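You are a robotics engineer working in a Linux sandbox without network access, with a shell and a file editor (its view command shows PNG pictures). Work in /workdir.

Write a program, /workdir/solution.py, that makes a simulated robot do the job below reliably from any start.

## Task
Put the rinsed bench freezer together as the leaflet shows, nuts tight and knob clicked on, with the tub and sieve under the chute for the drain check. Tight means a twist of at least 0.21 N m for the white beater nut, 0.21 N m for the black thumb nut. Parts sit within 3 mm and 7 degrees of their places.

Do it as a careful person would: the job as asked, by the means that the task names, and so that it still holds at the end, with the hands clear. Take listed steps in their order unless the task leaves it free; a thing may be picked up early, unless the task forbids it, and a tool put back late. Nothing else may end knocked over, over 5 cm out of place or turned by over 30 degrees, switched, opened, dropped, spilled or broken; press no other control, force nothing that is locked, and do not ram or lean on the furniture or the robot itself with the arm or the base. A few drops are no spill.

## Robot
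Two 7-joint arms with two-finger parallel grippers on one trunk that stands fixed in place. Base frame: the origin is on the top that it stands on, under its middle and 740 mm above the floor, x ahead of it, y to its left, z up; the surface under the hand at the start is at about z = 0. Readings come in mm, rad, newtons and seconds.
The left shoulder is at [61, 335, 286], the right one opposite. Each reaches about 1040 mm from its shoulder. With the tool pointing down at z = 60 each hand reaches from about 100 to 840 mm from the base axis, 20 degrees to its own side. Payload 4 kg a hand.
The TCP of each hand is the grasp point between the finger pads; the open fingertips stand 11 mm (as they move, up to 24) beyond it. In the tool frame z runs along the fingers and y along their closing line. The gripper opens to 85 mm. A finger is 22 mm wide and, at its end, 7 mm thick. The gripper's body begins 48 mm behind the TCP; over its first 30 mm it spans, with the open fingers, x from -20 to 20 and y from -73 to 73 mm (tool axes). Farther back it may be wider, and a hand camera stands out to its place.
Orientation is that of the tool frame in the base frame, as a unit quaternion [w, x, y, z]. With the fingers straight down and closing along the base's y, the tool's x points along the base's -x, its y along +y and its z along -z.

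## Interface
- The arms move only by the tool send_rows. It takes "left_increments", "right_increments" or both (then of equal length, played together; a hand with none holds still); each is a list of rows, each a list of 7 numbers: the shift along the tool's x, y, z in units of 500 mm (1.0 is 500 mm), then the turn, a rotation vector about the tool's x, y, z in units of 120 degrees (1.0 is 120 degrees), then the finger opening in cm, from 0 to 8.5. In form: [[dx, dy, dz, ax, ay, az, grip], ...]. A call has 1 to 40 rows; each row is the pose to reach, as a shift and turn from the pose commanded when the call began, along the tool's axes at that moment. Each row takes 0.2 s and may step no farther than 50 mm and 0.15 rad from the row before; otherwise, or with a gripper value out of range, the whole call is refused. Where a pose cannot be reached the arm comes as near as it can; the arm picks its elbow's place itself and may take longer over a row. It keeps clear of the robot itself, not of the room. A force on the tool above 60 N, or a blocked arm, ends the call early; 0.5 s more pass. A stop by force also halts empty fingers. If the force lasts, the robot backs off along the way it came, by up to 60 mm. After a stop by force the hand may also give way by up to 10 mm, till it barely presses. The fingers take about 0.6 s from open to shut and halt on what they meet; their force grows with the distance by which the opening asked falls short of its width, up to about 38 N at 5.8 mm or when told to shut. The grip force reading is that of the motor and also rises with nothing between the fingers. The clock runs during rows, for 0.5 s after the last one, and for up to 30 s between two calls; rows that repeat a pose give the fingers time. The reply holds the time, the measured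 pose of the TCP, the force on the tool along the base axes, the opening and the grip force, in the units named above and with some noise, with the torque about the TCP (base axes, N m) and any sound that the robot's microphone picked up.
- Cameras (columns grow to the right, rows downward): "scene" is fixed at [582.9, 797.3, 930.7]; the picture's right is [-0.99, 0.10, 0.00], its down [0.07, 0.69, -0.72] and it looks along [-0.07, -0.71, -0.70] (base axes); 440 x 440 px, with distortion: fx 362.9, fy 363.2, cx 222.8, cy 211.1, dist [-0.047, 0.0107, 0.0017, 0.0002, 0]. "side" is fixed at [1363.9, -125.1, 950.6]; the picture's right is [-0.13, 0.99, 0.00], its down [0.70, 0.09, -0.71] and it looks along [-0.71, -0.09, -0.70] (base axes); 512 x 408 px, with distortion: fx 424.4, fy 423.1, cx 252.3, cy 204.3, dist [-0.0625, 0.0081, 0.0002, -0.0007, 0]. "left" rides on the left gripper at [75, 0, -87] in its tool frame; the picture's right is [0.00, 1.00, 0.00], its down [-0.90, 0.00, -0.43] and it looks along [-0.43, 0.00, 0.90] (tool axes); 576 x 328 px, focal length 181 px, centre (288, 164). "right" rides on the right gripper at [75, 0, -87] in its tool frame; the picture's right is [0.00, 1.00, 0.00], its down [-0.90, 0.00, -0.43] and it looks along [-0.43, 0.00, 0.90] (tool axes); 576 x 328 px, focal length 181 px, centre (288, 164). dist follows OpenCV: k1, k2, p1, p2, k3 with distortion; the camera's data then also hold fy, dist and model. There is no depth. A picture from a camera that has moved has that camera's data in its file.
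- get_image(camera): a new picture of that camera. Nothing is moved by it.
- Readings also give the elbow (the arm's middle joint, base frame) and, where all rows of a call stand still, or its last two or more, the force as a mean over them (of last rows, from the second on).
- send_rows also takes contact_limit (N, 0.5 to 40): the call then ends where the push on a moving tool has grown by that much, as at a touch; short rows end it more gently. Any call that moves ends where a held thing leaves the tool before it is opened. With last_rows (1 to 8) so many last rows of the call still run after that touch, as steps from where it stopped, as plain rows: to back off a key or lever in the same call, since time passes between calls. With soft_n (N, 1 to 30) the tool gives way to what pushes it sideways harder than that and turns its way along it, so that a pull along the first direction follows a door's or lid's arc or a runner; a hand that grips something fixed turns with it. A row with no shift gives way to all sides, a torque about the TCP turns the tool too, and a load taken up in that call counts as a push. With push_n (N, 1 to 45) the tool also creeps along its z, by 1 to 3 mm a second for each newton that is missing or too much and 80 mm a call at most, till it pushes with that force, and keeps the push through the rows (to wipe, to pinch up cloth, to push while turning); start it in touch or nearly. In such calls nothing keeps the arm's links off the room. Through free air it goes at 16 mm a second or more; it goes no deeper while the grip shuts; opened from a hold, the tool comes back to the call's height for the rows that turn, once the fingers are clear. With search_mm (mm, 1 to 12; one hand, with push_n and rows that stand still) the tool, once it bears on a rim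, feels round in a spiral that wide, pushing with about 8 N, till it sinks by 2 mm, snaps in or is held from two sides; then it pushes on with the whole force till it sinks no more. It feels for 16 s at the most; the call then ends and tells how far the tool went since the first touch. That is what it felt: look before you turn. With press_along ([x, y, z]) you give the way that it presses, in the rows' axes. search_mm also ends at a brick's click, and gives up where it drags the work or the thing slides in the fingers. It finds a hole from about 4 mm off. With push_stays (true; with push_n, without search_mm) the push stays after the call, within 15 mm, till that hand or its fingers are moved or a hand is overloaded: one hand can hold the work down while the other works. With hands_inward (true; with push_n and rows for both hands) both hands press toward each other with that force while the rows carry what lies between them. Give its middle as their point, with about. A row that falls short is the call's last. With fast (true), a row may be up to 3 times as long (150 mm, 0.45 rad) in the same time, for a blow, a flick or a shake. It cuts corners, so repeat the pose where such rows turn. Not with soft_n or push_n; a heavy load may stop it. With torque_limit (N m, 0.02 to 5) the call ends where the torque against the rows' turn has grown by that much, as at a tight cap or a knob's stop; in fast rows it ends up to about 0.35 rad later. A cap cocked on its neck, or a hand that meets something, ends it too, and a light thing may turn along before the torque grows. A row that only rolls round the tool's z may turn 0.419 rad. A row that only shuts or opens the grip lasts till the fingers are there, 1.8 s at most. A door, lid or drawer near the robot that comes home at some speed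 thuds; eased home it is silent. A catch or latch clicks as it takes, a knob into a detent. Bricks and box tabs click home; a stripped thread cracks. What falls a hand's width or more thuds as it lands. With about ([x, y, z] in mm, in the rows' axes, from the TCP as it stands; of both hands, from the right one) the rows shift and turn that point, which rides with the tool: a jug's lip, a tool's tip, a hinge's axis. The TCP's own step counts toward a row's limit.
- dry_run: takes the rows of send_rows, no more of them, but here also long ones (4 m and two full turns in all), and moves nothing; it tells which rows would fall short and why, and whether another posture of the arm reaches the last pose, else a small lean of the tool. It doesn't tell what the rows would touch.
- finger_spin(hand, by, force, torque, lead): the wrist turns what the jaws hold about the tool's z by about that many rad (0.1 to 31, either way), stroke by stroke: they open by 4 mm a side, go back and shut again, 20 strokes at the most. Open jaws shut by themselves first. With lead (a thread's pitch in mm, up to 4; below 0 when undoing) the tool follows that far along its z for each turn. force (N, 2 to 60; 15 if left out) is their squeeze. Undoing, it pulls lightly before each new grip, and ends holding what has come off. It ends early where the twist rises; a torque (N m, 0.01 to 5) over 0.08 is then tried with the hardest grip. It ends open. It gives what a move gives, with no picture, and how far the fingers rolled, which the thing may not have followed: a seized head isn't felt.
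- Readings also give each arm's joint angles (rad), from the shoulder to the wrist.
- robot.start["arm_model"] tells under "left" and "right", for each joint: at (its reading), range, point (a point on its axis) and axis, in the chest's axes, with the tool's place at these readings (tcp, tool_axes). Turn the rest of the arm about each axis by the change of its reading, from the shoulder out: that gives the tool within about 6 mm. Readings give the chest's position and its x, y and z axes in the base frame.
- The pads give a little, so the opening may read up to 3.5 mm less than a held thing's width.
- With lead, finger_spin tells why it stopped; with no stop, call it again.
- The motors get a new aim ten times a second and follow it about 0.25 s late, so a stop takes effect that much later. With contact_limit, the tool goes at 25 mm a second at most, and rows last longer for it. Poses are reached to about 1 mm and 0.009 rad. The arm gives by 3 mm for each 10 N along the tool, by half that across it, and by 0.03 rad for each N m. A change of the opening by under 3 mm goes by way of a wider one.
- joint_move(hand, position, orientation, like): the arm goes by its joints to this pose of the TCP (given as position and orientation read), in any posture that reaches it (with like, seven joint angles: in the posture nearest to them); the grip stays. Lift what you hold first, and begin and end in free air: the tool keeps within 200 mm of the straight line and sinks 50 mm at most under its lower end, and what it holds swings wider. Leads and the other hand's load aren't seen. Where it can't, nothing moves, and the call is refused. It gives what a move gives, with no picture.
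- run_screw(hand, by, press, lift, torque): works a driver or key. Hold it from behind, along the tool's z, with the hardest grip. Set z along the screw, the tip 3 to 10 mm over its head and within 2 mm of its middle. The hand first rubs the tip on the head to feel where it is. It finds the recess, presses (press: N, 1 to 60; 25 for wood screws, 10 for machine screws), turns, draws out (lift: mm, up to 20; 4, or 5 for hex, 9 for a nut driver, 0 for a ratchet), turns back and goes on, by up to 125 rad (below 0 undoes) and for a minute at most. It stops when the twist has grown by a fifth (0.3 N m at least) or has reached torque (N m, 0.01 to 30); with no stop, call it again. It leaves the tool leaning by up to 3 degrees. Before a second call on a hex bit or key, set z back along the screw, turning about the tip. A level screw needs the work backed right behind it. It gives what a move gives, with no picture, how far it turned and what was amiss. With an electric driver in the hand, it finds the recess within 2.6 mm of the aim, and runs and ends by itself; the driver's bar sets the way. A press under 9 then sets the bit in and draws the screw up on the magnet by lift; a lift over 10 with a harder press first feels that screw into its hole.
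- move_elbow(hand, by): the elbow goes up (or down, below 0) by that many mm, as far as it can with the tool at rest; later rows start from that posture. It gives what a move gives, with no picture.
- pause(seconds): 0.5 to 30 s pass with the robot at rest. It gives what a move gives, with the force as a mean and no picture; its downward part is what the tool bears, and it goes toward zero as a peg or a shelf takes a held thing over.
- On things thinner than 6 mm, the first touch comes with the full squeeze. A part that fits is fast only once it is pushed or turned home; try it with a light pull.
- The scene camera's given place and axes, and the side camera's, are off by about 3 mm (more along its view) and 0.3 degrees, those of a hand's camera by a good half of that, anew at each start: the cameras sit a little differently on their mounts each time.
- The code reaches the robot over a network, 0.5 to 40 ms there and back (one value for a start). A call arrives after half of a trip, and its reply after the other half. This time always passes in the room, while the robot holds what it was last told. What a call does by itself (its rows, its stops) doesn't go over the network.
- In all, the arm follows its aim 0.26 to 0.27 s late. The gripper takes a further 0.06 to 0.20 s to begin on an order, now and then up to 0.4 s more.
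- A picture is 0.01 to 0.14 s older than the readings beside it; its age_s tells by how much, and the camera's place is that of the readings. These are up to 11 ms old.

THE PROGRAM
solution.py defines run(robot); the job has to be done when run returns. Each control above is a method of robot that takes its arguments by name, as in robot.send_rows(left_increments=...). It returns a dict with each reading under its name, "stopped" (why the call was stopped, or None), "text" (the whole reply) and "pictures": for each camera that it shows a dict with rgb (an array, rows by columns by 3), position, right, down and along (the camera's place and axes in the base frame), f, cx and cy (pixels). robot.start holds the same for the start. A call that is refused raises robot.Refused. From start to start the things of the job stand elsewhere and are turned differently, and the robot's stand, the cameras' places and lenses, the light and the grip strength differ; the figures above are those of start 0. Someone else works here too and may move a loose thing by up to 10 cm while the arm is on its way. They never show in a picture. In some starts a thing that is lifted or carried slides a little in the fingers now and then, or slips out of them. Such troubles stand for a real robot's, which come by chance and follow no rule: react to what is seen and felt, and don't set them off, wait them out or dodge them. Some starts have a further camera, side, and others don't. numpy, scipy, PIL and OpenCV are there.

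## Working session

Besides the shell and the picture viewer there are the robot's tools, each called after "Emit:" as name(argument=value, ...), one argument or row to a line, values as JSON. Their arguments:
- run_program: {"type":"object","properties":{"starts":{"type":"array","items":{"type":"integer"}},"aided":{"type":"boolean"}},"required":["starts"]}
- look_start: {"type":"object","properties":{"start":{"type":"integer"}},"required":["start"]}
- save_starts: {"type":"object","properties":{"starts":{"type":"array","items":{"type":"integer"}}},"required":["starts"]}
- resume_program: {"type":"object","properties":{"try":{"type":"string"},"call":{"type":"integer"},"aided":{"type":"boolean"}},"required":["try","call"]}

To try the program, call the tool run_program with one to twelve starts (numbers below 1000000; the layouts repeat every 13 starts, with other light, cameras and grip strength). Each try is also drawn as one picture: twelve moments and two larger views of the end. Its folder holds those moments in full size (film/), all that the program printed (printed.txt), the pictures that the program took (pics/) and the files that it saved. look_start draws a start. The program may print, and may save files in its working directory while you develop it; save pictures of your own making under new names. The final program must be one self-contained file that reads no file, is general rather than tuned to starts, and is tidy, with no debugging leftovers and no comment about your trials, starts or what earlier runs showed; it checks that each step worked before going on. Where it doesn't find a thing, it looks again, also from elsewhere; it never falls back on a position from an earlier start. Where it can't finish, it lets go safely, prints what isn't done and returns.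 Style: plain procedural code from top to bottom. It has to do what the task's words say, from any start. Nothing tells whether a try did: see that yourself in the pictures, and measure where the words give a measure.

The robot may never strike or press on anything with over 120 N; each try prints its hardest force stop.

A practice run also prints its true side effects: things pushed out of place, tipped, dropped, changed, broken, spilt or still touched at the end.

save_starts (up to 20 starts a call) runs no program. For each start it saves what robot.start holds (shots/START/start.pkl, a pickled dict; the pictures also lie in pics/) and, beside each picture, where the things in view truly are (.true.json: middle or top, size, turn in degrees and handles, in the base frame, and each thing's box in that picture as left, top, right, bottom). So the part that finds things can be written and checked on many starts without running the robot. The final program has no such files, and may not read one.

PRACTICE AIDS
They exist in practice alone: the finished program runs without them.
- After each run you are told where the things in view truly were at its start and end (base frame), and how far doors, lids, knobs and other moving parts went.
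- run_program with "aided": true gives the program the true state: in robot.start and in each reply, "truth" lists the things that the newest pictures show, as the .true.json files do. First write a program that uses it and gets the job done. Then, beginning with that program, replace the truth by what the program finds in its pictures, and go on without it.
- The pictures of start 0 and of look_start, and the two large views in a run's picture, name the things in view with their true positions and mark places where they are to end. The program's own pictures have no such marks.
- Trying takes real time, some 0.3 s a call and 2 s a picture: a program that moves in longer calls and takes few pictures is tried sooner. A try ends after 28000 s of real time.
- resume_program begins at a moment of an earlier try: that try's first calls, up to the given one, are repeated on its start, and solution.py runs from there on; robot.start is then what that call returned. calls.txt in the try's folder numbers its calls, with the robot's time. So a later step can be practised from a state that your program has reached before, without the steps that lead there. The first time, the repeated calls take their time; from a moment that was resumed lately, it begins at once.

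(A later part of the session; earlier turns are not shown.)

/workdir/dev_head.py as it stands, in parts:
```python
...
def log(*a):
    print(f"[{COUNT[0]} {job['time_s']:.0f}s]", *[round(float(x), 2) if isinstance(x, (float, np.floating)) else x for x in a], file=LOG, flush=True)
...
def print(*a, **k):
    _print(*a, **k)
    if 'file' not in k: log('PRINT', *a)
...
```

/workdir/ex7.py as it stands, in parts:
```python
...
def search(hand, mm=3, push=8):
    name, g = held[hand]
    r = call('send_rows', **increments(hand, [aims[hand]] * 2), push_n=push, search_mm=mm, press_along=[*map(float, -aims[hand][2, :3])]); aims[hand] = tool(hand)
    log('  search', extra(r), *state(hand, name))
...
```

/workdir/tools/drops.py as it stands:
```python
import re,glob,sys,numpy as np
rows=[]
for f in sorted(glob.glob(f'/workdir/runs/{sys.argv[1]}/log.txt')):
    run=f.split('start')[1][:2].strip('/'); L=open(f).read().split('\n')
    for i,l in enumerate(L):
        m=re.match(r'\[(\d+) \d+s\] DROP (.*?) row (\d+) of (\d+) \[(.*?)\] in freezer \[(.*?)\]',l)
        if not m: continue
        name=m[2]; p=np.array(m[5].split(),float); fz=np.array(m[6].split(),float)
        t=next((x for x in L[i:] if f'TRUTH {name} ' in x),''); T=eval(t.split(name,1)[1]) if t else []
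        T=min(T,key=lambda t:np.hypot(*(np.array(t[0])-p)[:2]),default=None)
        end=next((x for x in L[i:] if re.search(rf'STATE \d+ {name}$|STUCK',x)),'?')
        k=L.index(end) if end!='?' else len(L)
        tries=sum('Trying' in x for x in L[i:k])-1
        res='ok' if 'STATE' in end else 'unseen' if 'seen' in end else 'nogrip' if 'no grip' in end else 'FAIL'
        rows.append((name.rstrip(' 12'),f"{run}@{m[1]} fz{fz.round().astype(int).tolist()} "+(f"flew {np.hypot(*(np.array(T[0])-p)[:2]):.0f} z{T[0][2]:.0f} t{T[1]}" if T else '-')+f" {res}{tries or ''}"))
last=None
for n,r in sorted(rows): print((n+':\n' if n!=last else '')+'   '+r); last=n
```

Emit:
run_program(
  starts=[33,34,35,36,37,38,39,40,41,42,43,44],
  aided=true,
)

```text
start 33: the program ran to its end; ended at 1048 s after 625 calls; force stops 0; side effects: none; picture: runs/027_start33/film.png
truly, at the start (base frame, mm): shaft seal middle [611.0, -371.0, 6.0], turned 7.0 degrees; lid gasket middle [313.0, -439.0, 5.0], turned 115.0 degrees; small beater middle [490.0, -466.0, 26.0], turned 151.0 degrees; scraper middle [589.0, -625.0, 41.0], turned 83.0 degrees; scraper middle [596.0, -572.0, 41.0], turned 83.0 degrees; barrel lid middle [383.0, -685.0, 12.0], turned 20.0 degrees; feed hopper middle [236.0, 12.0, 29.0], turned -137.0 degrees; finger guard middle [267.0, 187.0, 11.0], turned -34.0 degrees; hopper cover middle [405.0, 219.0, 13.0], turned 166.0 degrees; outlet gate middle [604.0, -509.0, 58.0], turned 83.0 degrees; drip pan middle [560.0, -69.0, 10.0], turned 83.0 degrees; drain tub middle [580.0, 75.0, 27.0], turned 61.0 degrees; small sieve middle [364.0, -52.0, 18.0], turned 73.0 degrees; outlet chute middle [371.0, 101.0, 14.0], turned 121.0 degrees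; white beater nut middle [608.0, -430.0, 9.0], turned -30.0 degrees; black thumb nut middle [608.0, 207.0, 9.0], turned -106.0 degrees
truly, at the end (base frame, mm): shaft seal middle [355.0, -250.0, 101.0], turned 159.0 degrees; lid gasket middle [355.0, -250.0, 173.0], turned 144.0 degrees; small beater middle [355.0, -250.0, 124.0], turned -91.0 degrees; scraper middle [356.0, -201.0, 135.0], turned 90.0 degrees; scraper middle [355.0, -298.0, 135.0], turned -90.0 degrees; barrel lid middle [355.0, -250.0, 190.0], turned 90.0 degrees; feed hopper middle [321.0, -250.0, 215.0], turned 168.0 degrees; finger guard middle [322.0, -250.0, 229.0], turned -94.0 degrees; hopper cover middle [322.0, -250.0, 251.0], turned 118.0 degrees; outlet gate middle [468.0, -250.0, 140.0], turned -90.0 degrees; drip pan middle [547.0, -251.0, 14.0], turned 0.0 degrees; drain tub middle [548.0, -250.0, 35.0], turned 31.0 degrees; small sieve middle [548.0, -216.0, 53.0], turned 90.0 degrees; outlet chute middle [502.0, -250.0, 85.0], turned 90.0 degrees; white beater nut middle [355.0, -250.0, 165.0], turned 69.0 degrees; black thumb nut middle [375.0, -159.0, 200.0], turned -159.0 degrees
Trying again: the seal has slipped out of the fingers
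Trying again: the black nut 1 has slipped out of the fingers
Trying again: the hopper has slipped out of the fingers
Trying again: the cover has slipped out of the fingers
Trying again: the gate has slipped out of the fingers
The freezer is put together.

start 34: the program ran to its end; ended at 1260 s after 662 calls; force stops 0; side effects: none; picture: runs/027_start34/film.png
truly, at the start (base frame, mm): shaft seal middle [604.0, -451.0, 6.0], turned 83.0 degrees; lid gasket middle [340.0, -464.0, 5.0], turned 79.0 degrees; small beater middle [475.0, -414.0, 26.0], turned 117.0 degrees; scraper middle [575.0, -642.0, 41.0], turned 90.0 degrees; scraper middle [575.0, -588.0, 41.0], turned 90.0 degrees; barrel lid middle [404.0, -682.0, 12.0], turned -13.0 degrees; feed hopper middle [125.0, -161.0, 29.0], turned -111.0 degrees; finger guard middle [523.0, 199.0, 11.0], turned -173.0 degrees; hopper cover middle [311.0, 149.0, 13.0], turned -61.0 degrees; outlet gate middle [575.0, -525.0, 58.0], turned 90.0 degrees; drip pan middle [579.0, -92.0, 10.0], turned 87.0 degrees; drain tub middle [578.0, 57.0, 27.0], turned 97.0 degrees; small sieve middle [393.0, -29.0, 18.0], turned 99.0 degrees; outlet chute middle [471.0, 16.0, 14.0], turned 94.0 degrees; white beater nut middle [596.0, -366.0, 9.0], turned 52.0 degrees; black thumb nut middle [476.0, 108.0, 9.0], turned -47.0 degrees
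truly, at the end (base frame, mm): shaft seal middle [355.0, -250.0, 101.0], turned 71.0 degrees; lid gasket middle [355.0, -251.0, 173.0], turned 123.0 degrees; small beater middle [356.0, -249.0, 124.0], turned -90.0 degrees; scraper middle [325.0, -272.0, 122.0], turned 108.0 degrees; scraper middle [356.0, -298.0, 135.0], turned -90.0 degrees; barrel lid middle [355.0, -250.0, 190.0], turned 90.0 degrees; feed hopper middle [321.0, -251.0, 215.0], turned 9.0 degrees; finger guard middle [321.0, -251.0, 229.0], turned 142.0 degrees; hopper cover middle [321.0, -250.0, 251.0], turned -106.0 degrees; outlet gate middle [491.0, -370.0, 21.0], turned -164.0 degrees; drip pan middle [548.0, -249.0, 14.0], turned 0.0 degrees; drain tub middle [549.0, -251.0, 35.0], turned 66.0 degrees; small sieve middle [549.0, -214.0, 53.0], turned 90.0 degrees; outlet chute middle [502.0, -250.0, 85.0], turned 90.0 degrees; white beater nut middle [355.0, -250.0, 165.0], turned 142.0 degrees; black thumb nut middle [375.0, -341.0, 200.0], turned -173.0 degrees
Trying again: the scraper 1 has slipped out of the fingers
Trying again: the scraper 1 is not where it was
STUCK the scraper 1 is not to be seen
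Trying again: the lid has slipped out of the fingers
Trying again: the black nut 1 has slipped out of the fingers
Trying again: the hopper has slipped out of the fingers
Trying again: the gate has slipped out of the fingers
STUCK no grip gets the gate out from where it lies
The freezer is put together.

start 35: the program ran to its end; ended at 1086 s after 604 calls; force stops 0; side effects: none; picture: runs/027_start35/film.png
truly, at the start (base frame, mm): shaft seal middle [551.0, -348.0, 6.0], turned -23.0 degrees; lid gasket middle [323.0, -477.0, 5.0], turned 94.0 degrees; small beater middle [499.0, -460.0, 26.0], turned 146.0 degrees; scraper middle [549.0, -700.0, 41.0], turned 84.0 degrees; scraper middle [555.0, -647.0, 41.0], turned 84.0 degrees; barrel lid middle [389.0, -708.0, 12.0], turned 173.0 degrees; feed hopper middle [254.0, -70.0, 29.0], turned 121.0 degrees; finger guard middle [540.0, 283.0, 11.0], turned 113.0 degrees; hopper cover middle [405.0, 184.0, 13.0], turned -145.0 degrees; outlet gate middle [562.0, -583.0, 58.0], turned 84.0 degrees; drip pan middle [553.0, -94.0, 10.0], turned 90.0 degrees; drain tub middle [562.0, 63.0, 27.0], turned 72.0 degrees; small sieve middle [402.0, -20.0, 18.0], turned 94.0 degrees; outlet chute middle [326.0, 49.0, 14.0], turned 95.0 degrees; white beater nut middle [612.0, -407.0, 9.0], turned 7.0 degrees; black thumb nut middle [452.0, 259.0, 9.0], turned -111.0 degrees
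truly, at the end (base frame, mm): shaft seal middle [355.0, -250.0, 101.0], turned 83.0 degrees; lid gasket middle [356.0, -251.0, 173.0], turned 139.0 degrees; small beater middle [355.0, -250.0, 124.0], turned -89.0 degrees; scraper middle [355.0, -299.0, 135.0], turned -91.0 degrees; scraper middle [354.0, -202.0, 135.0], turned 90.0 degrees; barrel lid middle [292.0, -478.0, 9.0], turned 81.0 degrees; feed hopper middle [254.0, -70.0, 29.0], turned 121.0 degrees; finger guard middle [540.0, 283.0, 11.0], turned 113.0 degrees; hopper cover middle [405.0, 184.0, 13.0], turned -145.0 degrees; outlet gate middle [584.0, -370.0, 5.0], turned 123.0 degrees; drip pan middle [546.0, -250.0, 14.0], turned 0.0 degrees; drain tub middle [548.0, -250.0, 35.0], turned 42.0 degrees; small sieve middle [546.0, -215.0, 53.0], turned 89.0 degrees; outlet chute middle [502.0, -250.0, 85.0], turned 90.0 degrees; white beater nut middle [482.0, -338.0, 12.0], turned -21.0 degrees; black thumb nut middle [452.0, 259.0, 9.0], turned -111.0 degrees
Trying again: the scraper 2 has slipped out of the fingers
Trying again: the scraper 2 was stopped on its way: stopped in row 39 (right hand): the arm was blocked (upper arm on something outside); the commanded pose is now the measured one
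Trying again: the fingers did not shut on the scraper 2 as they should
Trying again: the white nut has slipped out of the fingers
Trying again: the fingers met something on their way to the white nut
STUCK no grip gets the white nut out from where it lies
Trying again: the lid has slipped out of the fingers
Trying again: the lid is not where it was
Trying again: the fingers did not shut on the lid as they should
Trying again: the fingers did not shut on the lid as they should
Trying again: the fingers did not shut on the lid as they should
Trying again: the fingers did not shut on the lid as they should
STUCK the lid could not be fitted
Trying again: the gate has slipped out of the fingers
STUCK no grip gets the gate out from where it lies
Trying again: the pan has slipped out of the fingers
The freezer is put together.

start 36: the program ran to its end; ended at 1018 s after 611 calls; force stops 0; side effects: none; picture: runs/027_start36/film.png
truly, at the start (base frame, mm): shaft seal middle [526.0, -362.0, 6.0], turned 150.0 degrees; lid gasket middle [318.0, -411.0, 5.0], turned 90.0 degrees; small beater middle [490.0, -469.0, 26.0], turned 141.0 degrees; scraper middle [587.0, -621.0, 41.0], turned 90.0 degrees; scraper middle [587.0, -567.0, 41.0], turned 90.0 degrees; barrel lid middle [399.0, -708.0, 12.0], turned 120.0 degrees; feed hopper middle [272.0, -41.0, 29.0], turned -134.0 degrees; finger guard middle [381.0, 142.0, 11.0], turned 89.0 degrees; hopper cover middle [293.0, 256.0, 13.0], turned -27.0 degrees; outlet gate middle [586.0, -504.0, 58.0], turned 90.0 degrees; drip pan middle [563.0, -100.0, 10.0], turned 82.0 degrees; drain tub middle [548.0, 50.0, 27.0], turned 93.0 degrees; small sieve middle [415.0, 7.0, 18.0], turned 85.0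 degrees; outlet chute middle [506.0, 149.0, 14.0], turned 4.0 degrees; white beater nut middle [630.0, -228.0, 9.0], turned -160.0 degrees; black thumb nut middle [280.0, 80.0, 9.0], turned -60.0 degrees
truly, at the end (base frame, mm): shaft seal middle [355.0, -249.0, 101.0], turned -144.0 degrees; lid gasket middle [354.0, -249.0, 173.0], turned 104.0 degrees; small beater middle [355.0, -249.0, 124.0], turned -90.0 degrees; scraper middle [237.0, -386.0, 5.0], turned -90.0 degrees; scraper middle [355.0, -298.0, 135.0], turned -90.0 degrees; barrel lid middle [354.0, -250.0, 190.0], turned 90.0 degrees; feed hopper middle [320.0, -250.0, 215.0], turned -179.0 degrees; finger guard middle [319.0, -250.0, 229.0], turned 44.0 degrees; hopper cover middle [321.0, -250.0, 251.0], turned -85.0 degrees; outlet gate middle [468.0, -249.0, 140.0], turned -90.0 degrees; drip pan middle [548.0, -250.0, 14.0], turned 0.0 degrees; drain tub middle [550.0, -248.0, 35.0], turned 79.0 degrees; small sieve middle [548.0, -215.0, 53.0], turned 90.0 degrees; outlet chute middle [502.0, -250.0, 85.0], turned 90.0 degrees; white beater nut middle [355.0, -250.0, 165.0], turned -113.0 degrees; black thumb nut middle [375.0, -159.0, 200.0], turned -85.0 degrees
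Trying again: the beater is not where it was
Trying again: the beater has slipped out of the fingers
Trying again: the scraper 1 has slipped out of the fingers
STUCK no grip gets the scraper 1 out from where it lies
Trying again: the cover has slipped out of the fingers
Trying again: the gate has slipped out of the fingers
Trying again: the tub has slipped out of the fingers
Trying again: the sieve has slipped out of the fingers
The freezer is put together.

start 37: the program ran to its end; ended at 1400 s after 765 calls; force stops 0; side effects: none; picture: runs/027_start37/film.png
truly, at the start (base frame, mm): shaft seal middle [589.0, -491.0, 6.0], turned -25.0 degrees; lid gasket middle [381.0, -459.0, 5.0], turned 102.0 degrees; small beater middle [471.0, -428.0, 26.0], turned 122.0 degrees; scraper middle [572.0, -686.0, 41.0], turned 91.0 degrees; scraper middle [571.0, -632.0, 41.0], turned 91.0 degrees; barrel lid middle [405.0, -687.0, 12.0], turned 100.0 degrees; feed hopper middle [300.0, -43.0, 29.0], turned 70.0 degrees; finger guard middle [270.0, 253.0, 11.0], turned 160.0 degrees; hopper cover middle [406.0, 101.0, 13.0], turned -79.0 degrees; outlet gate middle [570.0, -569.0, 58.0], turned 91.0 degrees; drip pan middle [546.0, -75.0, 10.0], turned -78.0 degrees; drain tub middle [537.0, 72.0, 27.0], turned 91.0 degrees; small sieve middle [402.0, -44.0, 18.0], turned 88.0 degrees; outlet chute middle [175.0, -155.0, 14.0], turned -85.0 degrees; white beater nut middle [604.0, -437.0, 9.0], turned 27.0 degrees; black thumb nut middle [576.0, 217.0, 9.0], turned 42.0 degrees
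truly, at the end (base frame, mm): shaft seal middle [355.0, -250.0, 101.0], turned 24.0 degrees; lid gasket middle [355.0, -251.0, 173.0], turned 148.0 degrees; small beater middle [355.0, -249.0, 124.0], turned -91.0 degrees; scraper middle [510.0, -764.0, 12.0], turned 43.0 degrees; scraper middle [354.0, -298.0, 135.0], turned -91.0 degrees; barrel lid middle [315.0, -477.0, 9.0], turned -140.0 degrees; feed hopper middle [300.0, -43.0, 29.0], turned 70.0 degrees; finger guard middle [270.0, 253.0, 11.0], turned 160.0 degrees; hopper cover middle [406.0, 101.0, 13.0], turned -79.0 degrees; outlet gate middle [468.0, -249.0, 140.0], turned -90.0 degrees; drip pan middle [548.0, -250.0, 14.0], turned -180.0 degrees; drain tub middle [548.0, -250.0, 35.0], turned 62.0 degrees; small sieve middle [547.0, -215.0, 53.0], turned 90.0 degrees; outlet chute middle [502.0, -250.0, 85.0], turned 90.0 degrees; white beater nut middle [355.0, -250.0, 165.0], turned 85.0 degrees; black thumb nut middle [576.0, 217.0, 9.0], turned 42.0 degrees
Trying again: the gasket has slipped out of the fingers
Trying again: the left hand does not get to [ 355. -323.  197.]
Trying again: the fingers did not shut on the gasket as they should
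Trying again: the fingers did not shut on the gasket as they should
Trying again: the fingers did not shut on the gasket as they should
Trying again: the fingers did not shut on the gasket as they should
STUCK the gasket could not be fitted
Trying again: the beater has slipped out of the fingers
Trying again: the scraper 2 has slipped out of the fingers
Trying again: the scraper 2 is not where it was
Trying again: the scraper 2 is not where it was
Trying again: the scraper 2 is not where it was
Trying again: the right hand was stopped on its way: stopped in row 14 (right hand): the arm was blocked (upper arm on something outside); the commanded pose is now the measured one
Trying again: the right hand was stopped on its way: stopped in row 3 (right hand): the arm was blocked (upper arm on something outside); the commanded pose is now the measured one
Trying again: the right hand was stopped on its way: stopped in row 4 (right hand): the arm was blocked (upper arm on something outside); the commanded pose is now the measured one
Trying again: the right hand was stopped on its way: stopped in row 4 (right hand): the arm was blocked (upper arm on something outside); the commanded pose is now the measured one
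Trying again: the right hand was stopped on its way: stopped in row 4 (right hand): the arm was blocked (upper arm on something outside); the commanded pose is now the measured one
Trying again: the right hand was stopped on its way: stopped in row 4 (right hand): the arm was blocked (upper arm on something outside); the commanded pose is now the measured one
STUCK the scraper 2 could not be fitted
Trying again: the white nut has slipped out of the fingers
Trying again: the lid has slipped out of the fingers
Trying again: the lid is not where it was
Trying again: the fingers did not shut on the lid as they should
Trying again: the lid is not where it was
Trying again: the lid is not where it was
Trying again: the lid is not where it was
STUCK the lid could not be fitted
Trying again: the gate has slipped out of the fingers
Trying again: the gate is not where it was
The freezer is put together.

start 38: the program ran to its end; ended at 957 s after 549 calls; force stops 0; side effects: none; picture: runs/027_start38/film.png
truly, at the start (base frame, mm): shaft seal middle [526.0, -338.0, 6.0], turned -112.0 degrees; lid gasket middle [355.0, -427.0, 5.0], turned 97.0 degrees; small beater middle [478.0, -450.0, 26.0], turned 105.0 degrees; scraper middle [528.0, -716.0, 41.0], turned 95.0 degrees; scraper middle [523.0, -662.0, 41.0], turned 95.0 degrees; barrel lid middle [383.0, -714.0, 12.0], turned -86.0 degrees; feed hopper middle [177.0, -178.0, 29.0], turned -45.0 degrees; finger guard middle [272.0, 139.0, 11.0], turned 93.0 degrees; hopper cover middle [409.0, 139.0, 13.0], turned -8.0 degrees; outlet gate middle [517.0, -599.0, 58.0], turned 95.0 degrees; drip pan middle [541.0, -94.0, 10.0], turned 88.0 degrees; drain tub middle [566.0, 34.0, 27.0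], turned 94.0 degrees; small sieve middle [402.0, -21.0, 18.0], turned 94.0 degrees; outlet chute middle [466.0, 41.0, 14.0], turned 99.0 degrees; white beater nut middle [616.0, -293.0, 9.0], turned 25.0 degrees; black thumb nut middle [537.0, 187.0, 9.0], turned 31.0 degrees
truly, at the end (base frame, mm): shaft seal middle [355.0, -251.0, 101.0], turned -10.0 degrees; lid gasket middle [356.0, -251.0, 173.0], turned 127.0 degrees; small beater middle [355.0, -251.0, 124.0], turned -90.0 degrees; scraper middle [355.0, -299.0, 135.0], turned -91.0 degrees; scraper middle [355.0, -202.0, 135.0], turned 90.0 degrees; barrel lid middle [355.0, -250.0, 190.0], turned 90.0 degrees; feed hopper middle [320.0, -250.0, 215.0], turned 179.0 degrees; finger guard middle [321.0, -250.0, 229.0], turned 78.0 degrees; hopper cover middle [320.0, -249.0, 251.0], turned -53.0 degrees; outlet gate middle [468.0, -250.0, 140.0], turned -90.0 degrees; drip pan middle [548.0, -250.0, 14.0], turned 0.0 degrees; drain tub middle [548.0, -251.0, 35.0], turned 65.0 degrees; small sieve middle [548.0, -216.0, 53.0], turned 91.0 degrees; outlet chute middle [502.0, -250.0, 85.0], turned 90.0 degrees; white beater nut middle [355.0, -250.0, 165.0], turned 68.0 degrees; black thumb nut middle [375.0, -159.0, 200.0], turned 9.0 degrees
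Trying again: the lid has slipped out of the fingers
Trying again: the gate has slipped out of the fingers
The freezer is put together.

start 39: the program crashed; ended at 2012 s after 961 calls; force stops 0; side effects: sf tray is still touched; picture: runs/027_start39/film.png
truly, at the start (base frame, mm): shaft seal middle [595.0, -152.0, 6.0], turned 19.0 degrees; lid gasket middle [529.0, -348.0, 5.0], turned 127.0 degrees; small beater middle [655.0, -246.0, 26.0], turned 173.0 degrees; scraper middle [836.0, -268.0, 41.0], turned 143.0 degrees; scraper middle [793.0, -236.0, 41.0], turned 143.0 degrees; barrel lid middle [717.0, -470.0, 12.0], turned 46.0 degrees; feed hopper middle [141.0, -11.0, 29.0], turned 122.0 degrees; finger guard middle [200.0, -75.0, 11.0], turned 169.0 degrees; hopper cover middle [123.0, 109.0, 13.0], turned 36.0 degrees; outlet gate middle [742.0, -197.0, 58.0], turned 143.0 degrees; drip pan middle [415.0, 67.0, 10.0], turned 143.0 degrees; drain tub middle [310.0, 153.0, 27.0], turned 131.0 degrees; small sieve middle [263.0, 22.0, 18.0], turned 139.0 degrees; outlet chute middle [226.0, 237.0, 14.0], turned 126.0 degrees; white beater nut middle [582.0, 24.0, 9.0], turned 52.0 degrees; black thumb nut middle [134.0, 221.0, 9.0], turned 70.0 degrees
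truly, at the end (base frame, mm): shaft seal middle [392.0, -173.0, 101.0], turned 17.0 degrees; lid gasket middle [392.0, -173.0, 173.0], turned 143.0 degrees; small beater middle [393.0, -173.0, 124.0], turned 132.0 degrees; scraper middle [368.0, -146.0, 158.0], turned -141.0 degrees; scraper middle [425.0, -209.0, 135.0], turned -48.0 degrees; barrel lid middle [392.0, -173.0, 195.0], turned 135.0 degrees; feed hopper middle [369.0, -198.0, 219.0], turned 5.0 degrees; hopper cover middle [368.0, -199.0, 255.0], turned 5.0 degrees; outlet gate middle [516.0, -65.0, 13.0], turned 63.0 degrees; drip pan middle [521.0, -40.0, 25.0], turned -141.0 degrees; drain tub middle [310.0, 153.0, 27.0], turned 131.0 degrees; small sieve middle [282.0, 3.0, 15.0], turned 135.0 degrees; outlet chute middle [226.0, 237.0, 14.0], turned 126.0 degrees; white beater nut middle [392.0, -173.0, 165.0], turned 27.0 degrees; black thumb nut middle [343.0, -95.0, 203.0], turned 67.0 degrees; black thumb nut middle [471.0, -223.0, 200.0], turned -133.0 degrees
Trying again: the seal has slipped out of the fingers
Trying again: the right hand does not get to [ 815. -212.  119.]
Also: the right hand does not get to [ 817. -204.  119.]
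Trying again: the fingers did not shut on the scraper 1 as they should
Trying again: the scraper 2 has slipped out of the fingers
STUCK the scraper 2 is not to be seen
Trying again: the lid does not go in
Trying again: the hopper has slipped out of the fingers
Trying again: the gate has slipped out of the fingers
Trying again: the fingers did not shut on the gate as they should
Trying again: the fingers did not shut on the gate as they should
STUCK no grip gets the gate out from where it lies
Trying again: the pan has slipped out of the fingers
Trying again: the fingers did not shut on the sieve as they should
Trying again: the pan has slipped out of the fingers
Trying again: the sieve is not where it was
Trying again: the pan sits beside its place
cap

start 40: the program ran to its end; ended at 1662 s after 933 calls; force stops 0; side effects: none; picture: runs/027_start40/film.png
truly, at the start (base frame, mm): shaft seal middle [606.0, -433.0, 6.0], turned -173.0 degrees; lid gasket middle [388.0, -464.0, 5.0], turned 78.0 degrees; small beater middle [467.0, -418.0, 26.0], turned 138.0 degrees; scraper middle [603.0, -643.0, 41.0], turned 92.0 degrees; scraper middle [601.0, -589.0, 41.0], turned 92.0 degrees; barrel lid middle [424.0, -738.0, 12.0], turned 71.0 degrees; feed hopper middle [200.0, 39.0, 29.0], turned 116.0 degrees; finger guard middle [288.0, 131.0, 11.0], turned -148.0 degrees; hopper cover middle [396.0, 229.0, 13.0], turned 102.0 degrees; outlet gate middle [598.0, -525.0, 58.0], turned 92.0 degrees; drip pan middle [545.0, -93.0, 10.0], turned -4.0 degrees; drain tub middle [579.0, 45.0, 27.0], turned 100.0 degrees; small sieve middle [403.0, -42.0, 18.0], turned 94.0 degrees; outlet chute middle [465.0, 103.0, 14.0], turned 87.0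 degrees; white beater nut middle [575.0, -719.0, 9.0], turned 131.0 degrees; black thumb nut middle [465.0, 302.0, 9.0], turned -57.0 degrees
truly, at the end (base frame, mm): shaft seal middle [355.0, -250.0, 101.0], turned -112.0 degrees; lid gasket middle [355.0, -251.0, 173.0], turned 108.0 degrees; small beater middle [355.0, -250.0, 124.0], turned -89.0 degrees; scraper middle [390.0, -485.0, 12.0], turned 150.0 degrees; scraper middle [356.0, -298.0, 135.0], turned -89.0 degrees; barrel lid middle [355.0, -250.0, 190.0], turned 90.0 degrees; feed hopper middle [321.0, -250.0, 215.0], turned 58.0 degrees; finger guard middle [320.0, -249.0, 229.0], turned 168.0 degrees; hopper cover middle [321.0, -250.0, 251.0], turned 57.0 degrees; outlet gate middle [468.0, -250.0, 140.0], turned 90.0 degrees; drip pan middle [547.0, -250.0, 14.0], turned 1.0 degrees; drain tub middle [545.0, -251.0, 35.0], turned 43.0 degrees; small sieve middle [544.0, -216.0, 53.0], turned 93.0 degrees; outlet chute middle [502.0, -250.0, 85.0], turned 90.0 degrees; white beater nut middle [355.0, -250.0, 165.0], turned -114.0 degrees; black thumb nut middle [375.0, -159.0, 200.0], turned -119.0 degrees
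Trying again: the scraper 1 has slipped out of the fingers
Trying again: the scraper 1 is not where it was
Trying again: the scraper 1 is not where it was
Trying again: the scraper 1 is not where it was
Trying again: the scraper 1 is not where it was
STUCK the scraper 1 could not be fitted
Trying again: the white nut has slipped out of the fingers
Trying again: the black nut 2 has slipped out of the fingers
STUCK the black nut 2 is not to be seen
Trying again: the gate has slipped out of the fingers
Trying again: the gate has slipped out of the fingers
Trying again: the pan has slipped out of the fingers
Trying again: the tub has slipped out of the fingers
Trying again: the chute has slipped out of the fingers
The freezer is put together.

start 41: the program ran to its end; ended at 1775 s after 1049 calls; force stops 0; side effects: none; picture: runs/027_start41/film.png
truly, at the start (base frame, mm): shaft seal middle [612.0, -401.0, 6.0], turned -175.0 degrees; lid gasket middle [303.0, -440.0, 5.0], turned -83.0 degrees; small beater middle [491.0, -463.0, 26.0], turned 132.0 degrees; scraper middle [560.0, -705.0, 41.0], turned 94.0 degrees; scraper middle [557.0, -651.0, 41.0], turned 94.0 degrees; barrel lid middle [359.0, -740.0, 12.0], turned 162.0 degrees; feed hopper middle [298.0, 86.0, 29.0], turned 79.0 degrees; finger guard middle [413.0, 20.0, 11.0], turned -69.0 degrees; hopper cover middle [323.0, 247.0, 13.0], turned 4.0 degrees; outlet gate middle [553.0, -588.0, 58.0], turned 94.0 degrees; drip pan middle [526.0, -95.0, 10.0], turned 92.0 degrees; drain tub middle [568.0, 67.0, 27.0], turned 92.0 degrees; small sieve middle [271.0, -85.0, 18.0], turned 176.0 degrees; outlet chute middle [455.0, 153.0, 14.0], turned 148.0 degrees; white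 beater nut middle [611.0, -497.0, 9.0], turned 166.0 degrees; black thumb nut middle [227.0, 101.0, 9.0], turned -50.0 degrees
truly, at the end (base frame, mm): shaft seal middle [371.0, -268.0, 101.0], turned 100.0 degrees; lid gasket middle [355.0, -250.0, 173.0], turned -68.0 degrees; small beater middle [355.0, -249.0, 124.0], turned -90.0 degrees; scraper middle [395.0, -541.0, 5.0], turned -62.0 degrees; scraper middle [331.0, -279.0, 119.0], turned -90.0 degrees; barrel lid middle [355.0, -250.0, 190.0], turned 90.0 degrees; feed hopper middle [320.0, -249.0, 215.0], turned 34.0 degrees; finger guard middle [320.0, -248.0, 229.0], turned -98.0 degrees; hopper cover middle [320.0, -249.0, 251.0], turned -41.0 degrees; outlet gate middle [584.0, -364.0, 5.0], turned 110.0 degrees; drip pan middle [546.0, -250.0, 14.0], turned 0.0 degrees; drain tub middle [547.0, -251.0, 35.0], turned 61.0 degrees; small sieve middle [547.0, -214.0, 53.0], turned 90.0 degrees; outlet chute middle [502.0, -250.0, 85.0], turned 90.0 degrees; white beater nut middle [355.0, -250.0, 165.0], turned -163.0 degrees; black thumb nut middle [375.0, -340.0, 193.0], turned -99.0 degrees
Trying again: the seal has slipped out of the fingers
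Trying again: the seal is not where it was
STUCK the seal is not to be seen
Trying again: the scraper 1 has slipped out of the fingers
Trying again: the scraper 1 is not where it was
Trying again: the scraper 1 is not where it was
Trying again: the scraper 1 is not where it was
Trying again: the scraper 1 is not where it was
STUCK the scraper 1 could not be fitted
Trying again: the scraper 2 has slipped out of the fingers
Trying again: the scraper 2 is not where it was
Trying again: the scraper 2 is not where it was
Trying again: the scraper 2 is not where it was
Trying again: the scraper 2 is not where it was
STUCK the scraper 2 could not be fitted
Trying again: the lid does not go in
Trying again: the black nut 2 has slipped out of the fingers
Trying again: the gate has slipped out of the fingers
STUCK no grip gets the gate out from where it lies
Trying again: the sieve has slipped out of the fingers
The freezer is put together.

start 42: the program ran to its end; ended at 1395 s after 723 calls; force stops 0; side effects: sf stand tipped; sf stand on the floor; sf gate on the floor; picture: runs/027_start42/film.png
truly, at the start (base frame, mm): shaft seal middle [423.0, -577.0, 6.0], turned 44.0 degrees; lid gasket middle [420.0, -450.0, 5.0], turned 85.0 degrees; small beater middle [357.0, -472.0, 27.0], turned 158.0 degrees; scraper middle [569.0, -681.0, 41.0], turned 84.0 degrees; scraper middle [575.0, -627.0, 41.0], turned 84.0 degrees; barrel lid middle [401.0, -743.0, 12.0], turned -55.0 degrees; feed hopper middle [366.0, 18.0, 29.0], turned 172.0 degrees; finger guard middle [467.0, 105.0, 11.0], turned -17.0 degrees; hopper cover middle [612.0, 250.0, 13.0], turned -180.0 degrees; outlet gate middle [581.0, -564.0, 58.0], turned 84.0 degrees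; drip pan middle [517.0, -94.0, 10.0], turned 87.0 degrees; drain tub middle [575.0, 54.0, 27.0], turned 93.0 degrees; small sieve middle [283.0, -97.0, 18.0], turned -167.0 degrees; outlet chute middle [554.0, 147.0, 14.0], turned 2.0 degrees; white beater nut middle [609.0, -438.0, 9.0], turned -1.0 degrees; black thumb nut middle [477.0, 185.0, 9.0], turned 10.0 degrees
truly, at the end (base frame, mm): shaft seal middle [355.0, -250.0, 101.0], turned 82.0 degrees; lid gasket middle [355.0, -251.0, 173.0], turned 114.0 degrees; small beater middle [355.0, -250.0, 124.0], turned 89.0 degrees; scraper middle [356.0, -202.0, 135.0], turned 89.0 degrees; scraper middle [354.0, -299.0, 135.0], turned -91.0 degrees; barrel lid middle [582.0, -532.0, 9.0], turned -14.0 degrees; feed hopper middle [366.0, 18.0, 29.0], turned 172.0 degrees; finger guard middle [467.0, 105.0, 11.0], turned -17.0 degrees; hopper cover middle [612.0, 250.0, 13.0], turned -180.0 degrees; outlet gate middle [333.0, -581.0, -735.0], turned 129.0 degrees; drip pan middle [546.0, -249.0, 14.0], turned 0.0 degrees; drain tub middle [548.0, -250.0, 35.0], turned 89.0 degrees; small sieve middle [548.0, -215.0, 53.0], turned 90.0 degrees; outlet chute middle [502.0, -250.0, 85.0], turned 90.0 degrees; white beater nut middle [374.0, -278.0, 107.0], turned 56.0 degrees; black thumb nut middle [477.0, 185.0, 9.0], turned 10.0 degrees
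Trying again: the beater has slipped out of the fingers
Trying again: the scraper 1 has slipped out of the fingers
Trying again: the white nut has slipped out of the fingers
Trying again: the white nut is not where it was
STUCK no grip gets the white nut out from where it lies
Trying again: the lid has slipped out of the fingers
Trying again: the lid is not where it was
Trying again: the fingers did not shut on the white nut as they should
Trying again: the lid is not where it was
STUCK the lid is not to be seen
Trying again: the rack is not where it was
STUCK the gate is not to be seen
Trying again: the tub has slipped out of the fingers
The freezer is put together.

start 43: the program ran to its end; ended at 1301 s after 735 calls; force stops 0; side effects: none; picture: runs/027_start43/film.png
truly, at the start (base frame, mm): shaft seal middle [564.0, -68.0, 6.0], turned -101.0 degrees; lid gasket middle [490.0, -303.0, 5.0], turned 135.0 degrees; small beater middle [590.0, -207.0, 26.0], turned -179.0 degrees; scraper middle [815.0, -254.0, 41.0], turned 140.0 degrees; scraper middle [774.0, -220.0, 41.0], turned 140.0 degrees; barrel lid middle [707.0, -437.0, 12.0], turned 43.0 degrees; feed hopper middle [183.0, -79.0, 29.0], turned -81.0 degrees; finger guard middle [143.0, 377.0, 11.0], turned 109.0 degrees; hopper cover middle [114.0, 108.0, 13.0], turned -167.0 degrees; outlet gate middle [725.0, -179.0, 58.0], turned 140.0 degrees; drip pan middle [387.0, 103.0, 10.0], turned 133.0 degrees; drain tub middle [298.0, 212.0, 27.0], turned 128.0 degrees; small sieve middle [252.0, 47.0, 18.0], turned 136.0 degrees; outlet chute middle [186.0, 183.0, 14.0], turned 134.0 degrees; white beater nut middle [632.0, -63.0, 9.0], turned 51.0 degrees; black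 thumb nut middle [195.0, 326.0, 9.0], turned -66.0 degrees
truly, at the end (base frame, mm): shaft seal middle [357.0, -137.0, 101.0], turned -113.0 degrees; lid gasket middle [357.0, -138.0, 173.0], turned 150.0 degrees; small beater middle [357.0, -139.0, 124.0], turned 135.0 degrees; scraper middle [391.0, -173.0, 135.0], turned -46.0 degrees; scraper middle [323.0, -104.0, 135.0], turned 134.0 degrees; barrel lid middle [357.0, -138.0, 190.0], turned 135.0 degrees; feed hopper middle [332.0, -161.0, 215.0], turned -172.0 degrees; finger guard middle [333.0, -160.0, 229.0], turned 64.0 degrees; hopper cover middle [332.0, -161.0, 251.0], turned 134.0 degrees; outlet gate middle [577.0, -113.0, 21.0], turned 129.0 degrees; drip pan middle [494.0, -2.0, 14.0], turned 45.0 degrees; drain tub middle [494.0, -2.0, 35.0], turned 82.0 degrees; small sieve middle [469.0, 21.0, 53.0], turned 135.0 degrees; outlet chute middle [461.0, -34.0, 85.0], turned 135.0 degrees; white beater nut middle [357.0, -138.0, 165.0], turned 23.0 degrees; black thumb nut middle [307.0, -59.0, 193.0], turned 109.0 degrees
Trying again: the seal has slipped out of the fingers
Trying again: the beater has slipped out of the fingers
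Trying again: the scraper 1 has slipped out of the fingers
Trying again: the lid has slipped out of the fingers
Trying again: the black nut 1 has slipped out of the fingers
Trying again: the black nut 2 has slipped out of the fingers
Trying again: the cover has slipped out of the fingers
Trying again: the gate has slipped out of the fingers
STUCK no grip gets the gate out from where it lies
Trying again: the tub has slipped out of the fingers
Trying again: the sieve has slipped out of the fingers
The freezer is put together.

start 44: the program ran to its end; ended at 1314 s after 741 calls; force stops 0; side effects: sf gate on the floor; picture: runs/027_start44/film.png
truly, at the start (base frame, mm): shaft seal middle [560.0, -407.0, 6.0], turned -114.0 degrees; lid gasket middle [358.0, -452.0, 5.0], turned 93.0 degrees; small beater middle [409.0, -469.0, 27.0], turned 119.0 degrees; scraper middle [601.0, -677.0, 41.0], turned 92.0 degrees; scraper middle [599.0, -623.0, 41.0], turned 92.0 degrees; barrel lid middle [426.0, -708.0, 12.0], turned -68.0 degrees; feed hopper middle [340.0, 45.0, 29.0], turned 89.0 degrees; finger guard middle [463.0, 167.0, 11.0], turned -11.0 degrees; hopper cover middle [403.0, 272.0, 13.0], turned 110.0 degrees; outlet gate middle [597.0, -559.0, 58.0], turned 92.0 degrees; drip pan middle [550.0, -61.0, 10.0], turned 84.0 degrees; drain tub middle [569.0, 89.0, 27.0], turned 96.0 degrees; small sieve middle [340.0, -74.0, 18.0], turned 17.0 degrees; outlet chute middle [171.0, -211.0, 14.0], turned -108.0 degrees; white beater nut middle [509.0, -369.0, 9.0], turned -92.0 degrees; black thumb nut middle [383.0, 106.0, 9.0], turned 13.0 degrees
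truly, at the end (base frame, mm): shaft seal middle [355.0, -250.0, 101.0], turned -98.0 degrees; lid gasket middle [355.0, -250.0, 173.0], turned 122.0 degrees; small beater middle [355.0, -250.0, 124.0], turned -91.0 degrees; scraper middle [353.0, -298.0, 135.0], turned -91.0 degrees; scraper middle [356.0, -202.0, 135.0], turned 90.0 degrees; barrel lid middle [354.0, -250.0, 190.0], turned 90.0 degrees; feed hopper middle [320.0, -250.0, 215.0], turned 44.0 degrees; finger guard middle [319.0, -250.0, 229.0], turned -55.0 degrees; hopper cover middle [320.0, -249.0, 251.0], turned 65.0 degrees; outlet gate middle [1151.0, 254.0, -735.0], turned -20.0 degrees; drip pan middle [547.0, -250.0, 14.0], turned 0.0 degrees; drain tub middle [547.0, -250.0, 35.0], turned 67.0 degrees; small sieve middle [548.0, -214.0, 53.0], turned 90.0 degrees; outlet chute middle [502.0, -250.0, 85.0], turned 90.0 degrees; white beater nut middle [355.0, -250.0, 165.0], turned 18.0 degrees; black thumb nut middle [375.0, -341.0, 200.0], turned -74.0 degrees
Trying again: the scraper 1 has slipped out of the fingers
Trying again: the scraper 2 has slipped out of the fingers
Trying again: the black nut 2 has slipped out of the fingers
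Trying again: the guard has slipped out of the fingers
Trying again: the gate has slipped out of the fingers
Trying again: the fingers did not shut on the gate as they should
STUCK the gate is not to be seen
Trying again: the pan has slipped out of the fingers
The freezer is put together.
```

```bash
cd /workdir && python3 tools/drops.py '027*' | cut -c1-90; for d in runs/027*; do python3 - $d <<'E'
import sys,re
L=open(sys.argv[1]+'/log.txt').read().split('\n')
for i,l in enumerate(L):
    if 'has slipped' in l and not any('DROP' in x for x in L[max(0,i-8):i]):
        m=re.search(r'\. (\S+).*load (\[.*?\])',L[i-1]); print('natural',sys.argv[1][-2:], l[:60], m and m.groups())
E
done
```

```text
beater:
   36@143 fz[24, -229, 14] flew 32 z26 t0 ok
   37@236 fz[128, -305, 14] flew 12 z26 t0 ok
   42@144 fz[-4, -236, 30] flew 3 z26 t0 ok
black nut:
   33@286 fz[116, 315, 14] flew 12 z9 t0 ok
   34@358 fz[-4, 339, 19] flew 17 z9 t0 ok
   40@510 fz[-3, -35, 214] flew 128 z200 t0 unseen
   41@706 fz[48, 197, 43] flew 14 z13 t90 ok
   43@359 fz[80, 336, 42] flew 55 z9 t180 ok
   43@422 fz[-23, 200, 98] flew 118 z193 t180 ok
   44@369 fz[99, 221, 34] flew 17 z9 t0 ok
chute:
   40@882 fz[182, 0, 96] flew 9 z63 t31 ok
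cover:
   33@434 fz[-107, 312, 14] flew 8 z13 t0 ok
   36@376 fz[-78, 208, 33] flew 10 z13 t0 ok
   43@531 fz[-60, 217, 14] flew 10 z13 t0 ok
gasket:
   37@88 fz[-32, -1, 190] flew 1 z179 t4 FAIL5
gate:
   33@476 fz[186, -131, 14] flew 2 z50 t0 ok
   34@518 fz[185, -131, 14] flew 52 z21 t90 nogrip
   35@471 fz[185, -134, 14] flew 46 z5 t88 nogrip
   36@418 fz[185, -126, 14] flew 0 z50 t0 ok
   37@555 fz[185, -135, 14] flew 46 z5 t88 ok1
   38@396 fz[170, -165, 14] flew 1 z50 t0 ok
   39@685 fz[172, -55, 70] flew 50 z25 t90 nogrip2
   40@669 fz[241, -276, 43] flew 135 z21 t90 ok1
   41@873 fz[185, -130, 14] flew 45 z5 t88 nogrip
   43@576 fz[174, -87, 28] flew 52 z21 t90 nogrip
   44@505 fz[121, 3, 164] flew 840 z-735 t88 unseen1
guard:
   44@433 fz[-19, 328, 14] flew 23 z11 t0 ok
hopper:
   33@369 fz[-38, 0, 214] flew 3 z215 t0 ok
   34@427 fz[-245, 104, 14] flew 2 z29 t0 ok
   39@596 fz[-43, 154, 182] flew 13 z29 t0 ok
lid:
   34@308 fz[0, -89, 214] flew 131 z12 t0 ok
   35@322 fz[0, -186, 214] flew 76 z9 t169 FAIL5
   37@454 fz[0, -157, 214] flew 93 z9 t169 FAIL5
   38@223 fz[5, -252, 92] flew 10 z12 t0 ok
   42@303 fz[16, -108, 214] flew 193 z9 t169 unseen3
   43@294 fz[39, -461, 14] flew 1 z12 t0 ok
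pan:
   35@497 fz[208, 120, 20] flew 15 z15 t5 ok
   39@819 fz[168, 182, 67] flew 7 z10 t0 FAIL4
   40@770 fz[222, 120, 20] flew 12 z12 t2 ok
   44@613 fz[176, 192, 14] flew 1 z10 t0 ok
scraper:
   34@154 fz[-16, -64, 192] flew 44 z123 t46 unseen1
   35@174 fz[64, -260, 14] flew 58 z5 t87 ok2
   36@188 fz[-16, -75, 192] flew 119 z5 t87 nogrip
   37@305 fz[152, -388, 14] flew 39 z12 t88 FAIL9
   39@226 fz[-1, 13, 192] flew 38 z167 t30 unseen
   40@168 fz[8, -241, 14] flew 28 z12 t88 FAIL4
   41@236 fz[-24, -239, 14] flew 59 z5 t87 FAIL4
   41@323 fz[0, -42, 192] flew 7 z169 t17 FAIL4
   42@189 fz[216, -431, 43] flew 2 z41 t0 ok
   43@194 fz[-21, -188, 90] flew 42 z5 t87 ok
   44@170 fz[144, -379, 14] flew 65 z5 t87 ok
   44@244 fz[24, -213, 14] flew 65 z5 t87 ok
seal:
   33@105 fz[104, -97, 182] flew 44 z12 t90 ok
   41@106 fz[24, -23, 192] flew 10 z101 t0 unseen1
   43@102 fz[198, -102, 46] flew 8 z6 t0 ok
sieve:
   36@552 fz[200, 0, 75] flew 38 z53 t0 ok
   41@990 fz[203, 104, 75] flew 56 z18 t0 ok
tub:
   36@507 fz[200, 160, 14] flew 1 z27 t0 ok
   40@814 fz[208, 88, 38] flew 6 z39 t25 ok
   42@623 fz[208, 24, 38] flew 17 z39 t8 ok
white nut:
   35@278 fz[192, -123, 73] flew 74 z12 t52 nogrip1
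   37@411 fz[184, -187, 14] flew 7 z9 t0 ok
   40@412 fz[72, -181, 123] flew 6 z9 t0 ok
   42@259 fz[32, -30, 192] flew 14 z107 t52 nogrip1
natural 39 [103 194s] PRINT Trying again: the seal has slipped out of t ('carry<insert<install', '[ 136.4 -123.   162.8]')
natural 39 [861 1722s] PRINT Trying again: the pan has slipped out of t ('carry<insert<install', '[212.3  89.3  19.4]')
natural 40 [691 1277s] PRINT Trying again: the gate has slipped out of  ('carry<set_down<shift', '[ 236.8 -112.7   31.8]')
natural 43 [150 289s] PRINT Trying again: the beater has slipped out of ('carry<insert<install', '[   9.1 -185.9   76.8]')
natural 43 [627 1126s] PRINT Trying again: the tub has slipped out of t ('carry<insert<install', '[204.2 175.6  15.3]')
natural 43 [674 1198s] PRINT Trying again: the sieve has slipped out of ('arrive<carry<insert', '[ 51.5 187.3  16.4]')
```

```bash
cd /workdir; ls; wc -l src/*.py; cat mk.sh
```

```text
__pycache__
dev_head.py
ex1.py
ex2.py
ex3.py
ex4.py
ex5.py
ex6.py
ex7.py
ex7a.py
ex7b.py
ex7c.py
ex8.py
mk.sh
opt.py
optd.py
pics
runs
shots
solution.py
src
src_v1
src_v2
src_v3
start0
tools
v004.pkl
v005.pkl
v007.pkl
v008.pkl
view
w004.pkl
w007.pkl
wall.pkl
  259 src/10_shapes.py
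  355 src/20_motion.py
  162 src/30_vision.py
  290 src/35_find.py
  223 src/40_plan.py
  138 src/50_survey.py
  372 src/60_handle.py
   20 src/70_run.py
 1819 total
#!/bin/bash
cd /workdir; cat src/[0-8]*.py dev_head.py "$@" > solution.py; python3 -m py_compile solution.py
```

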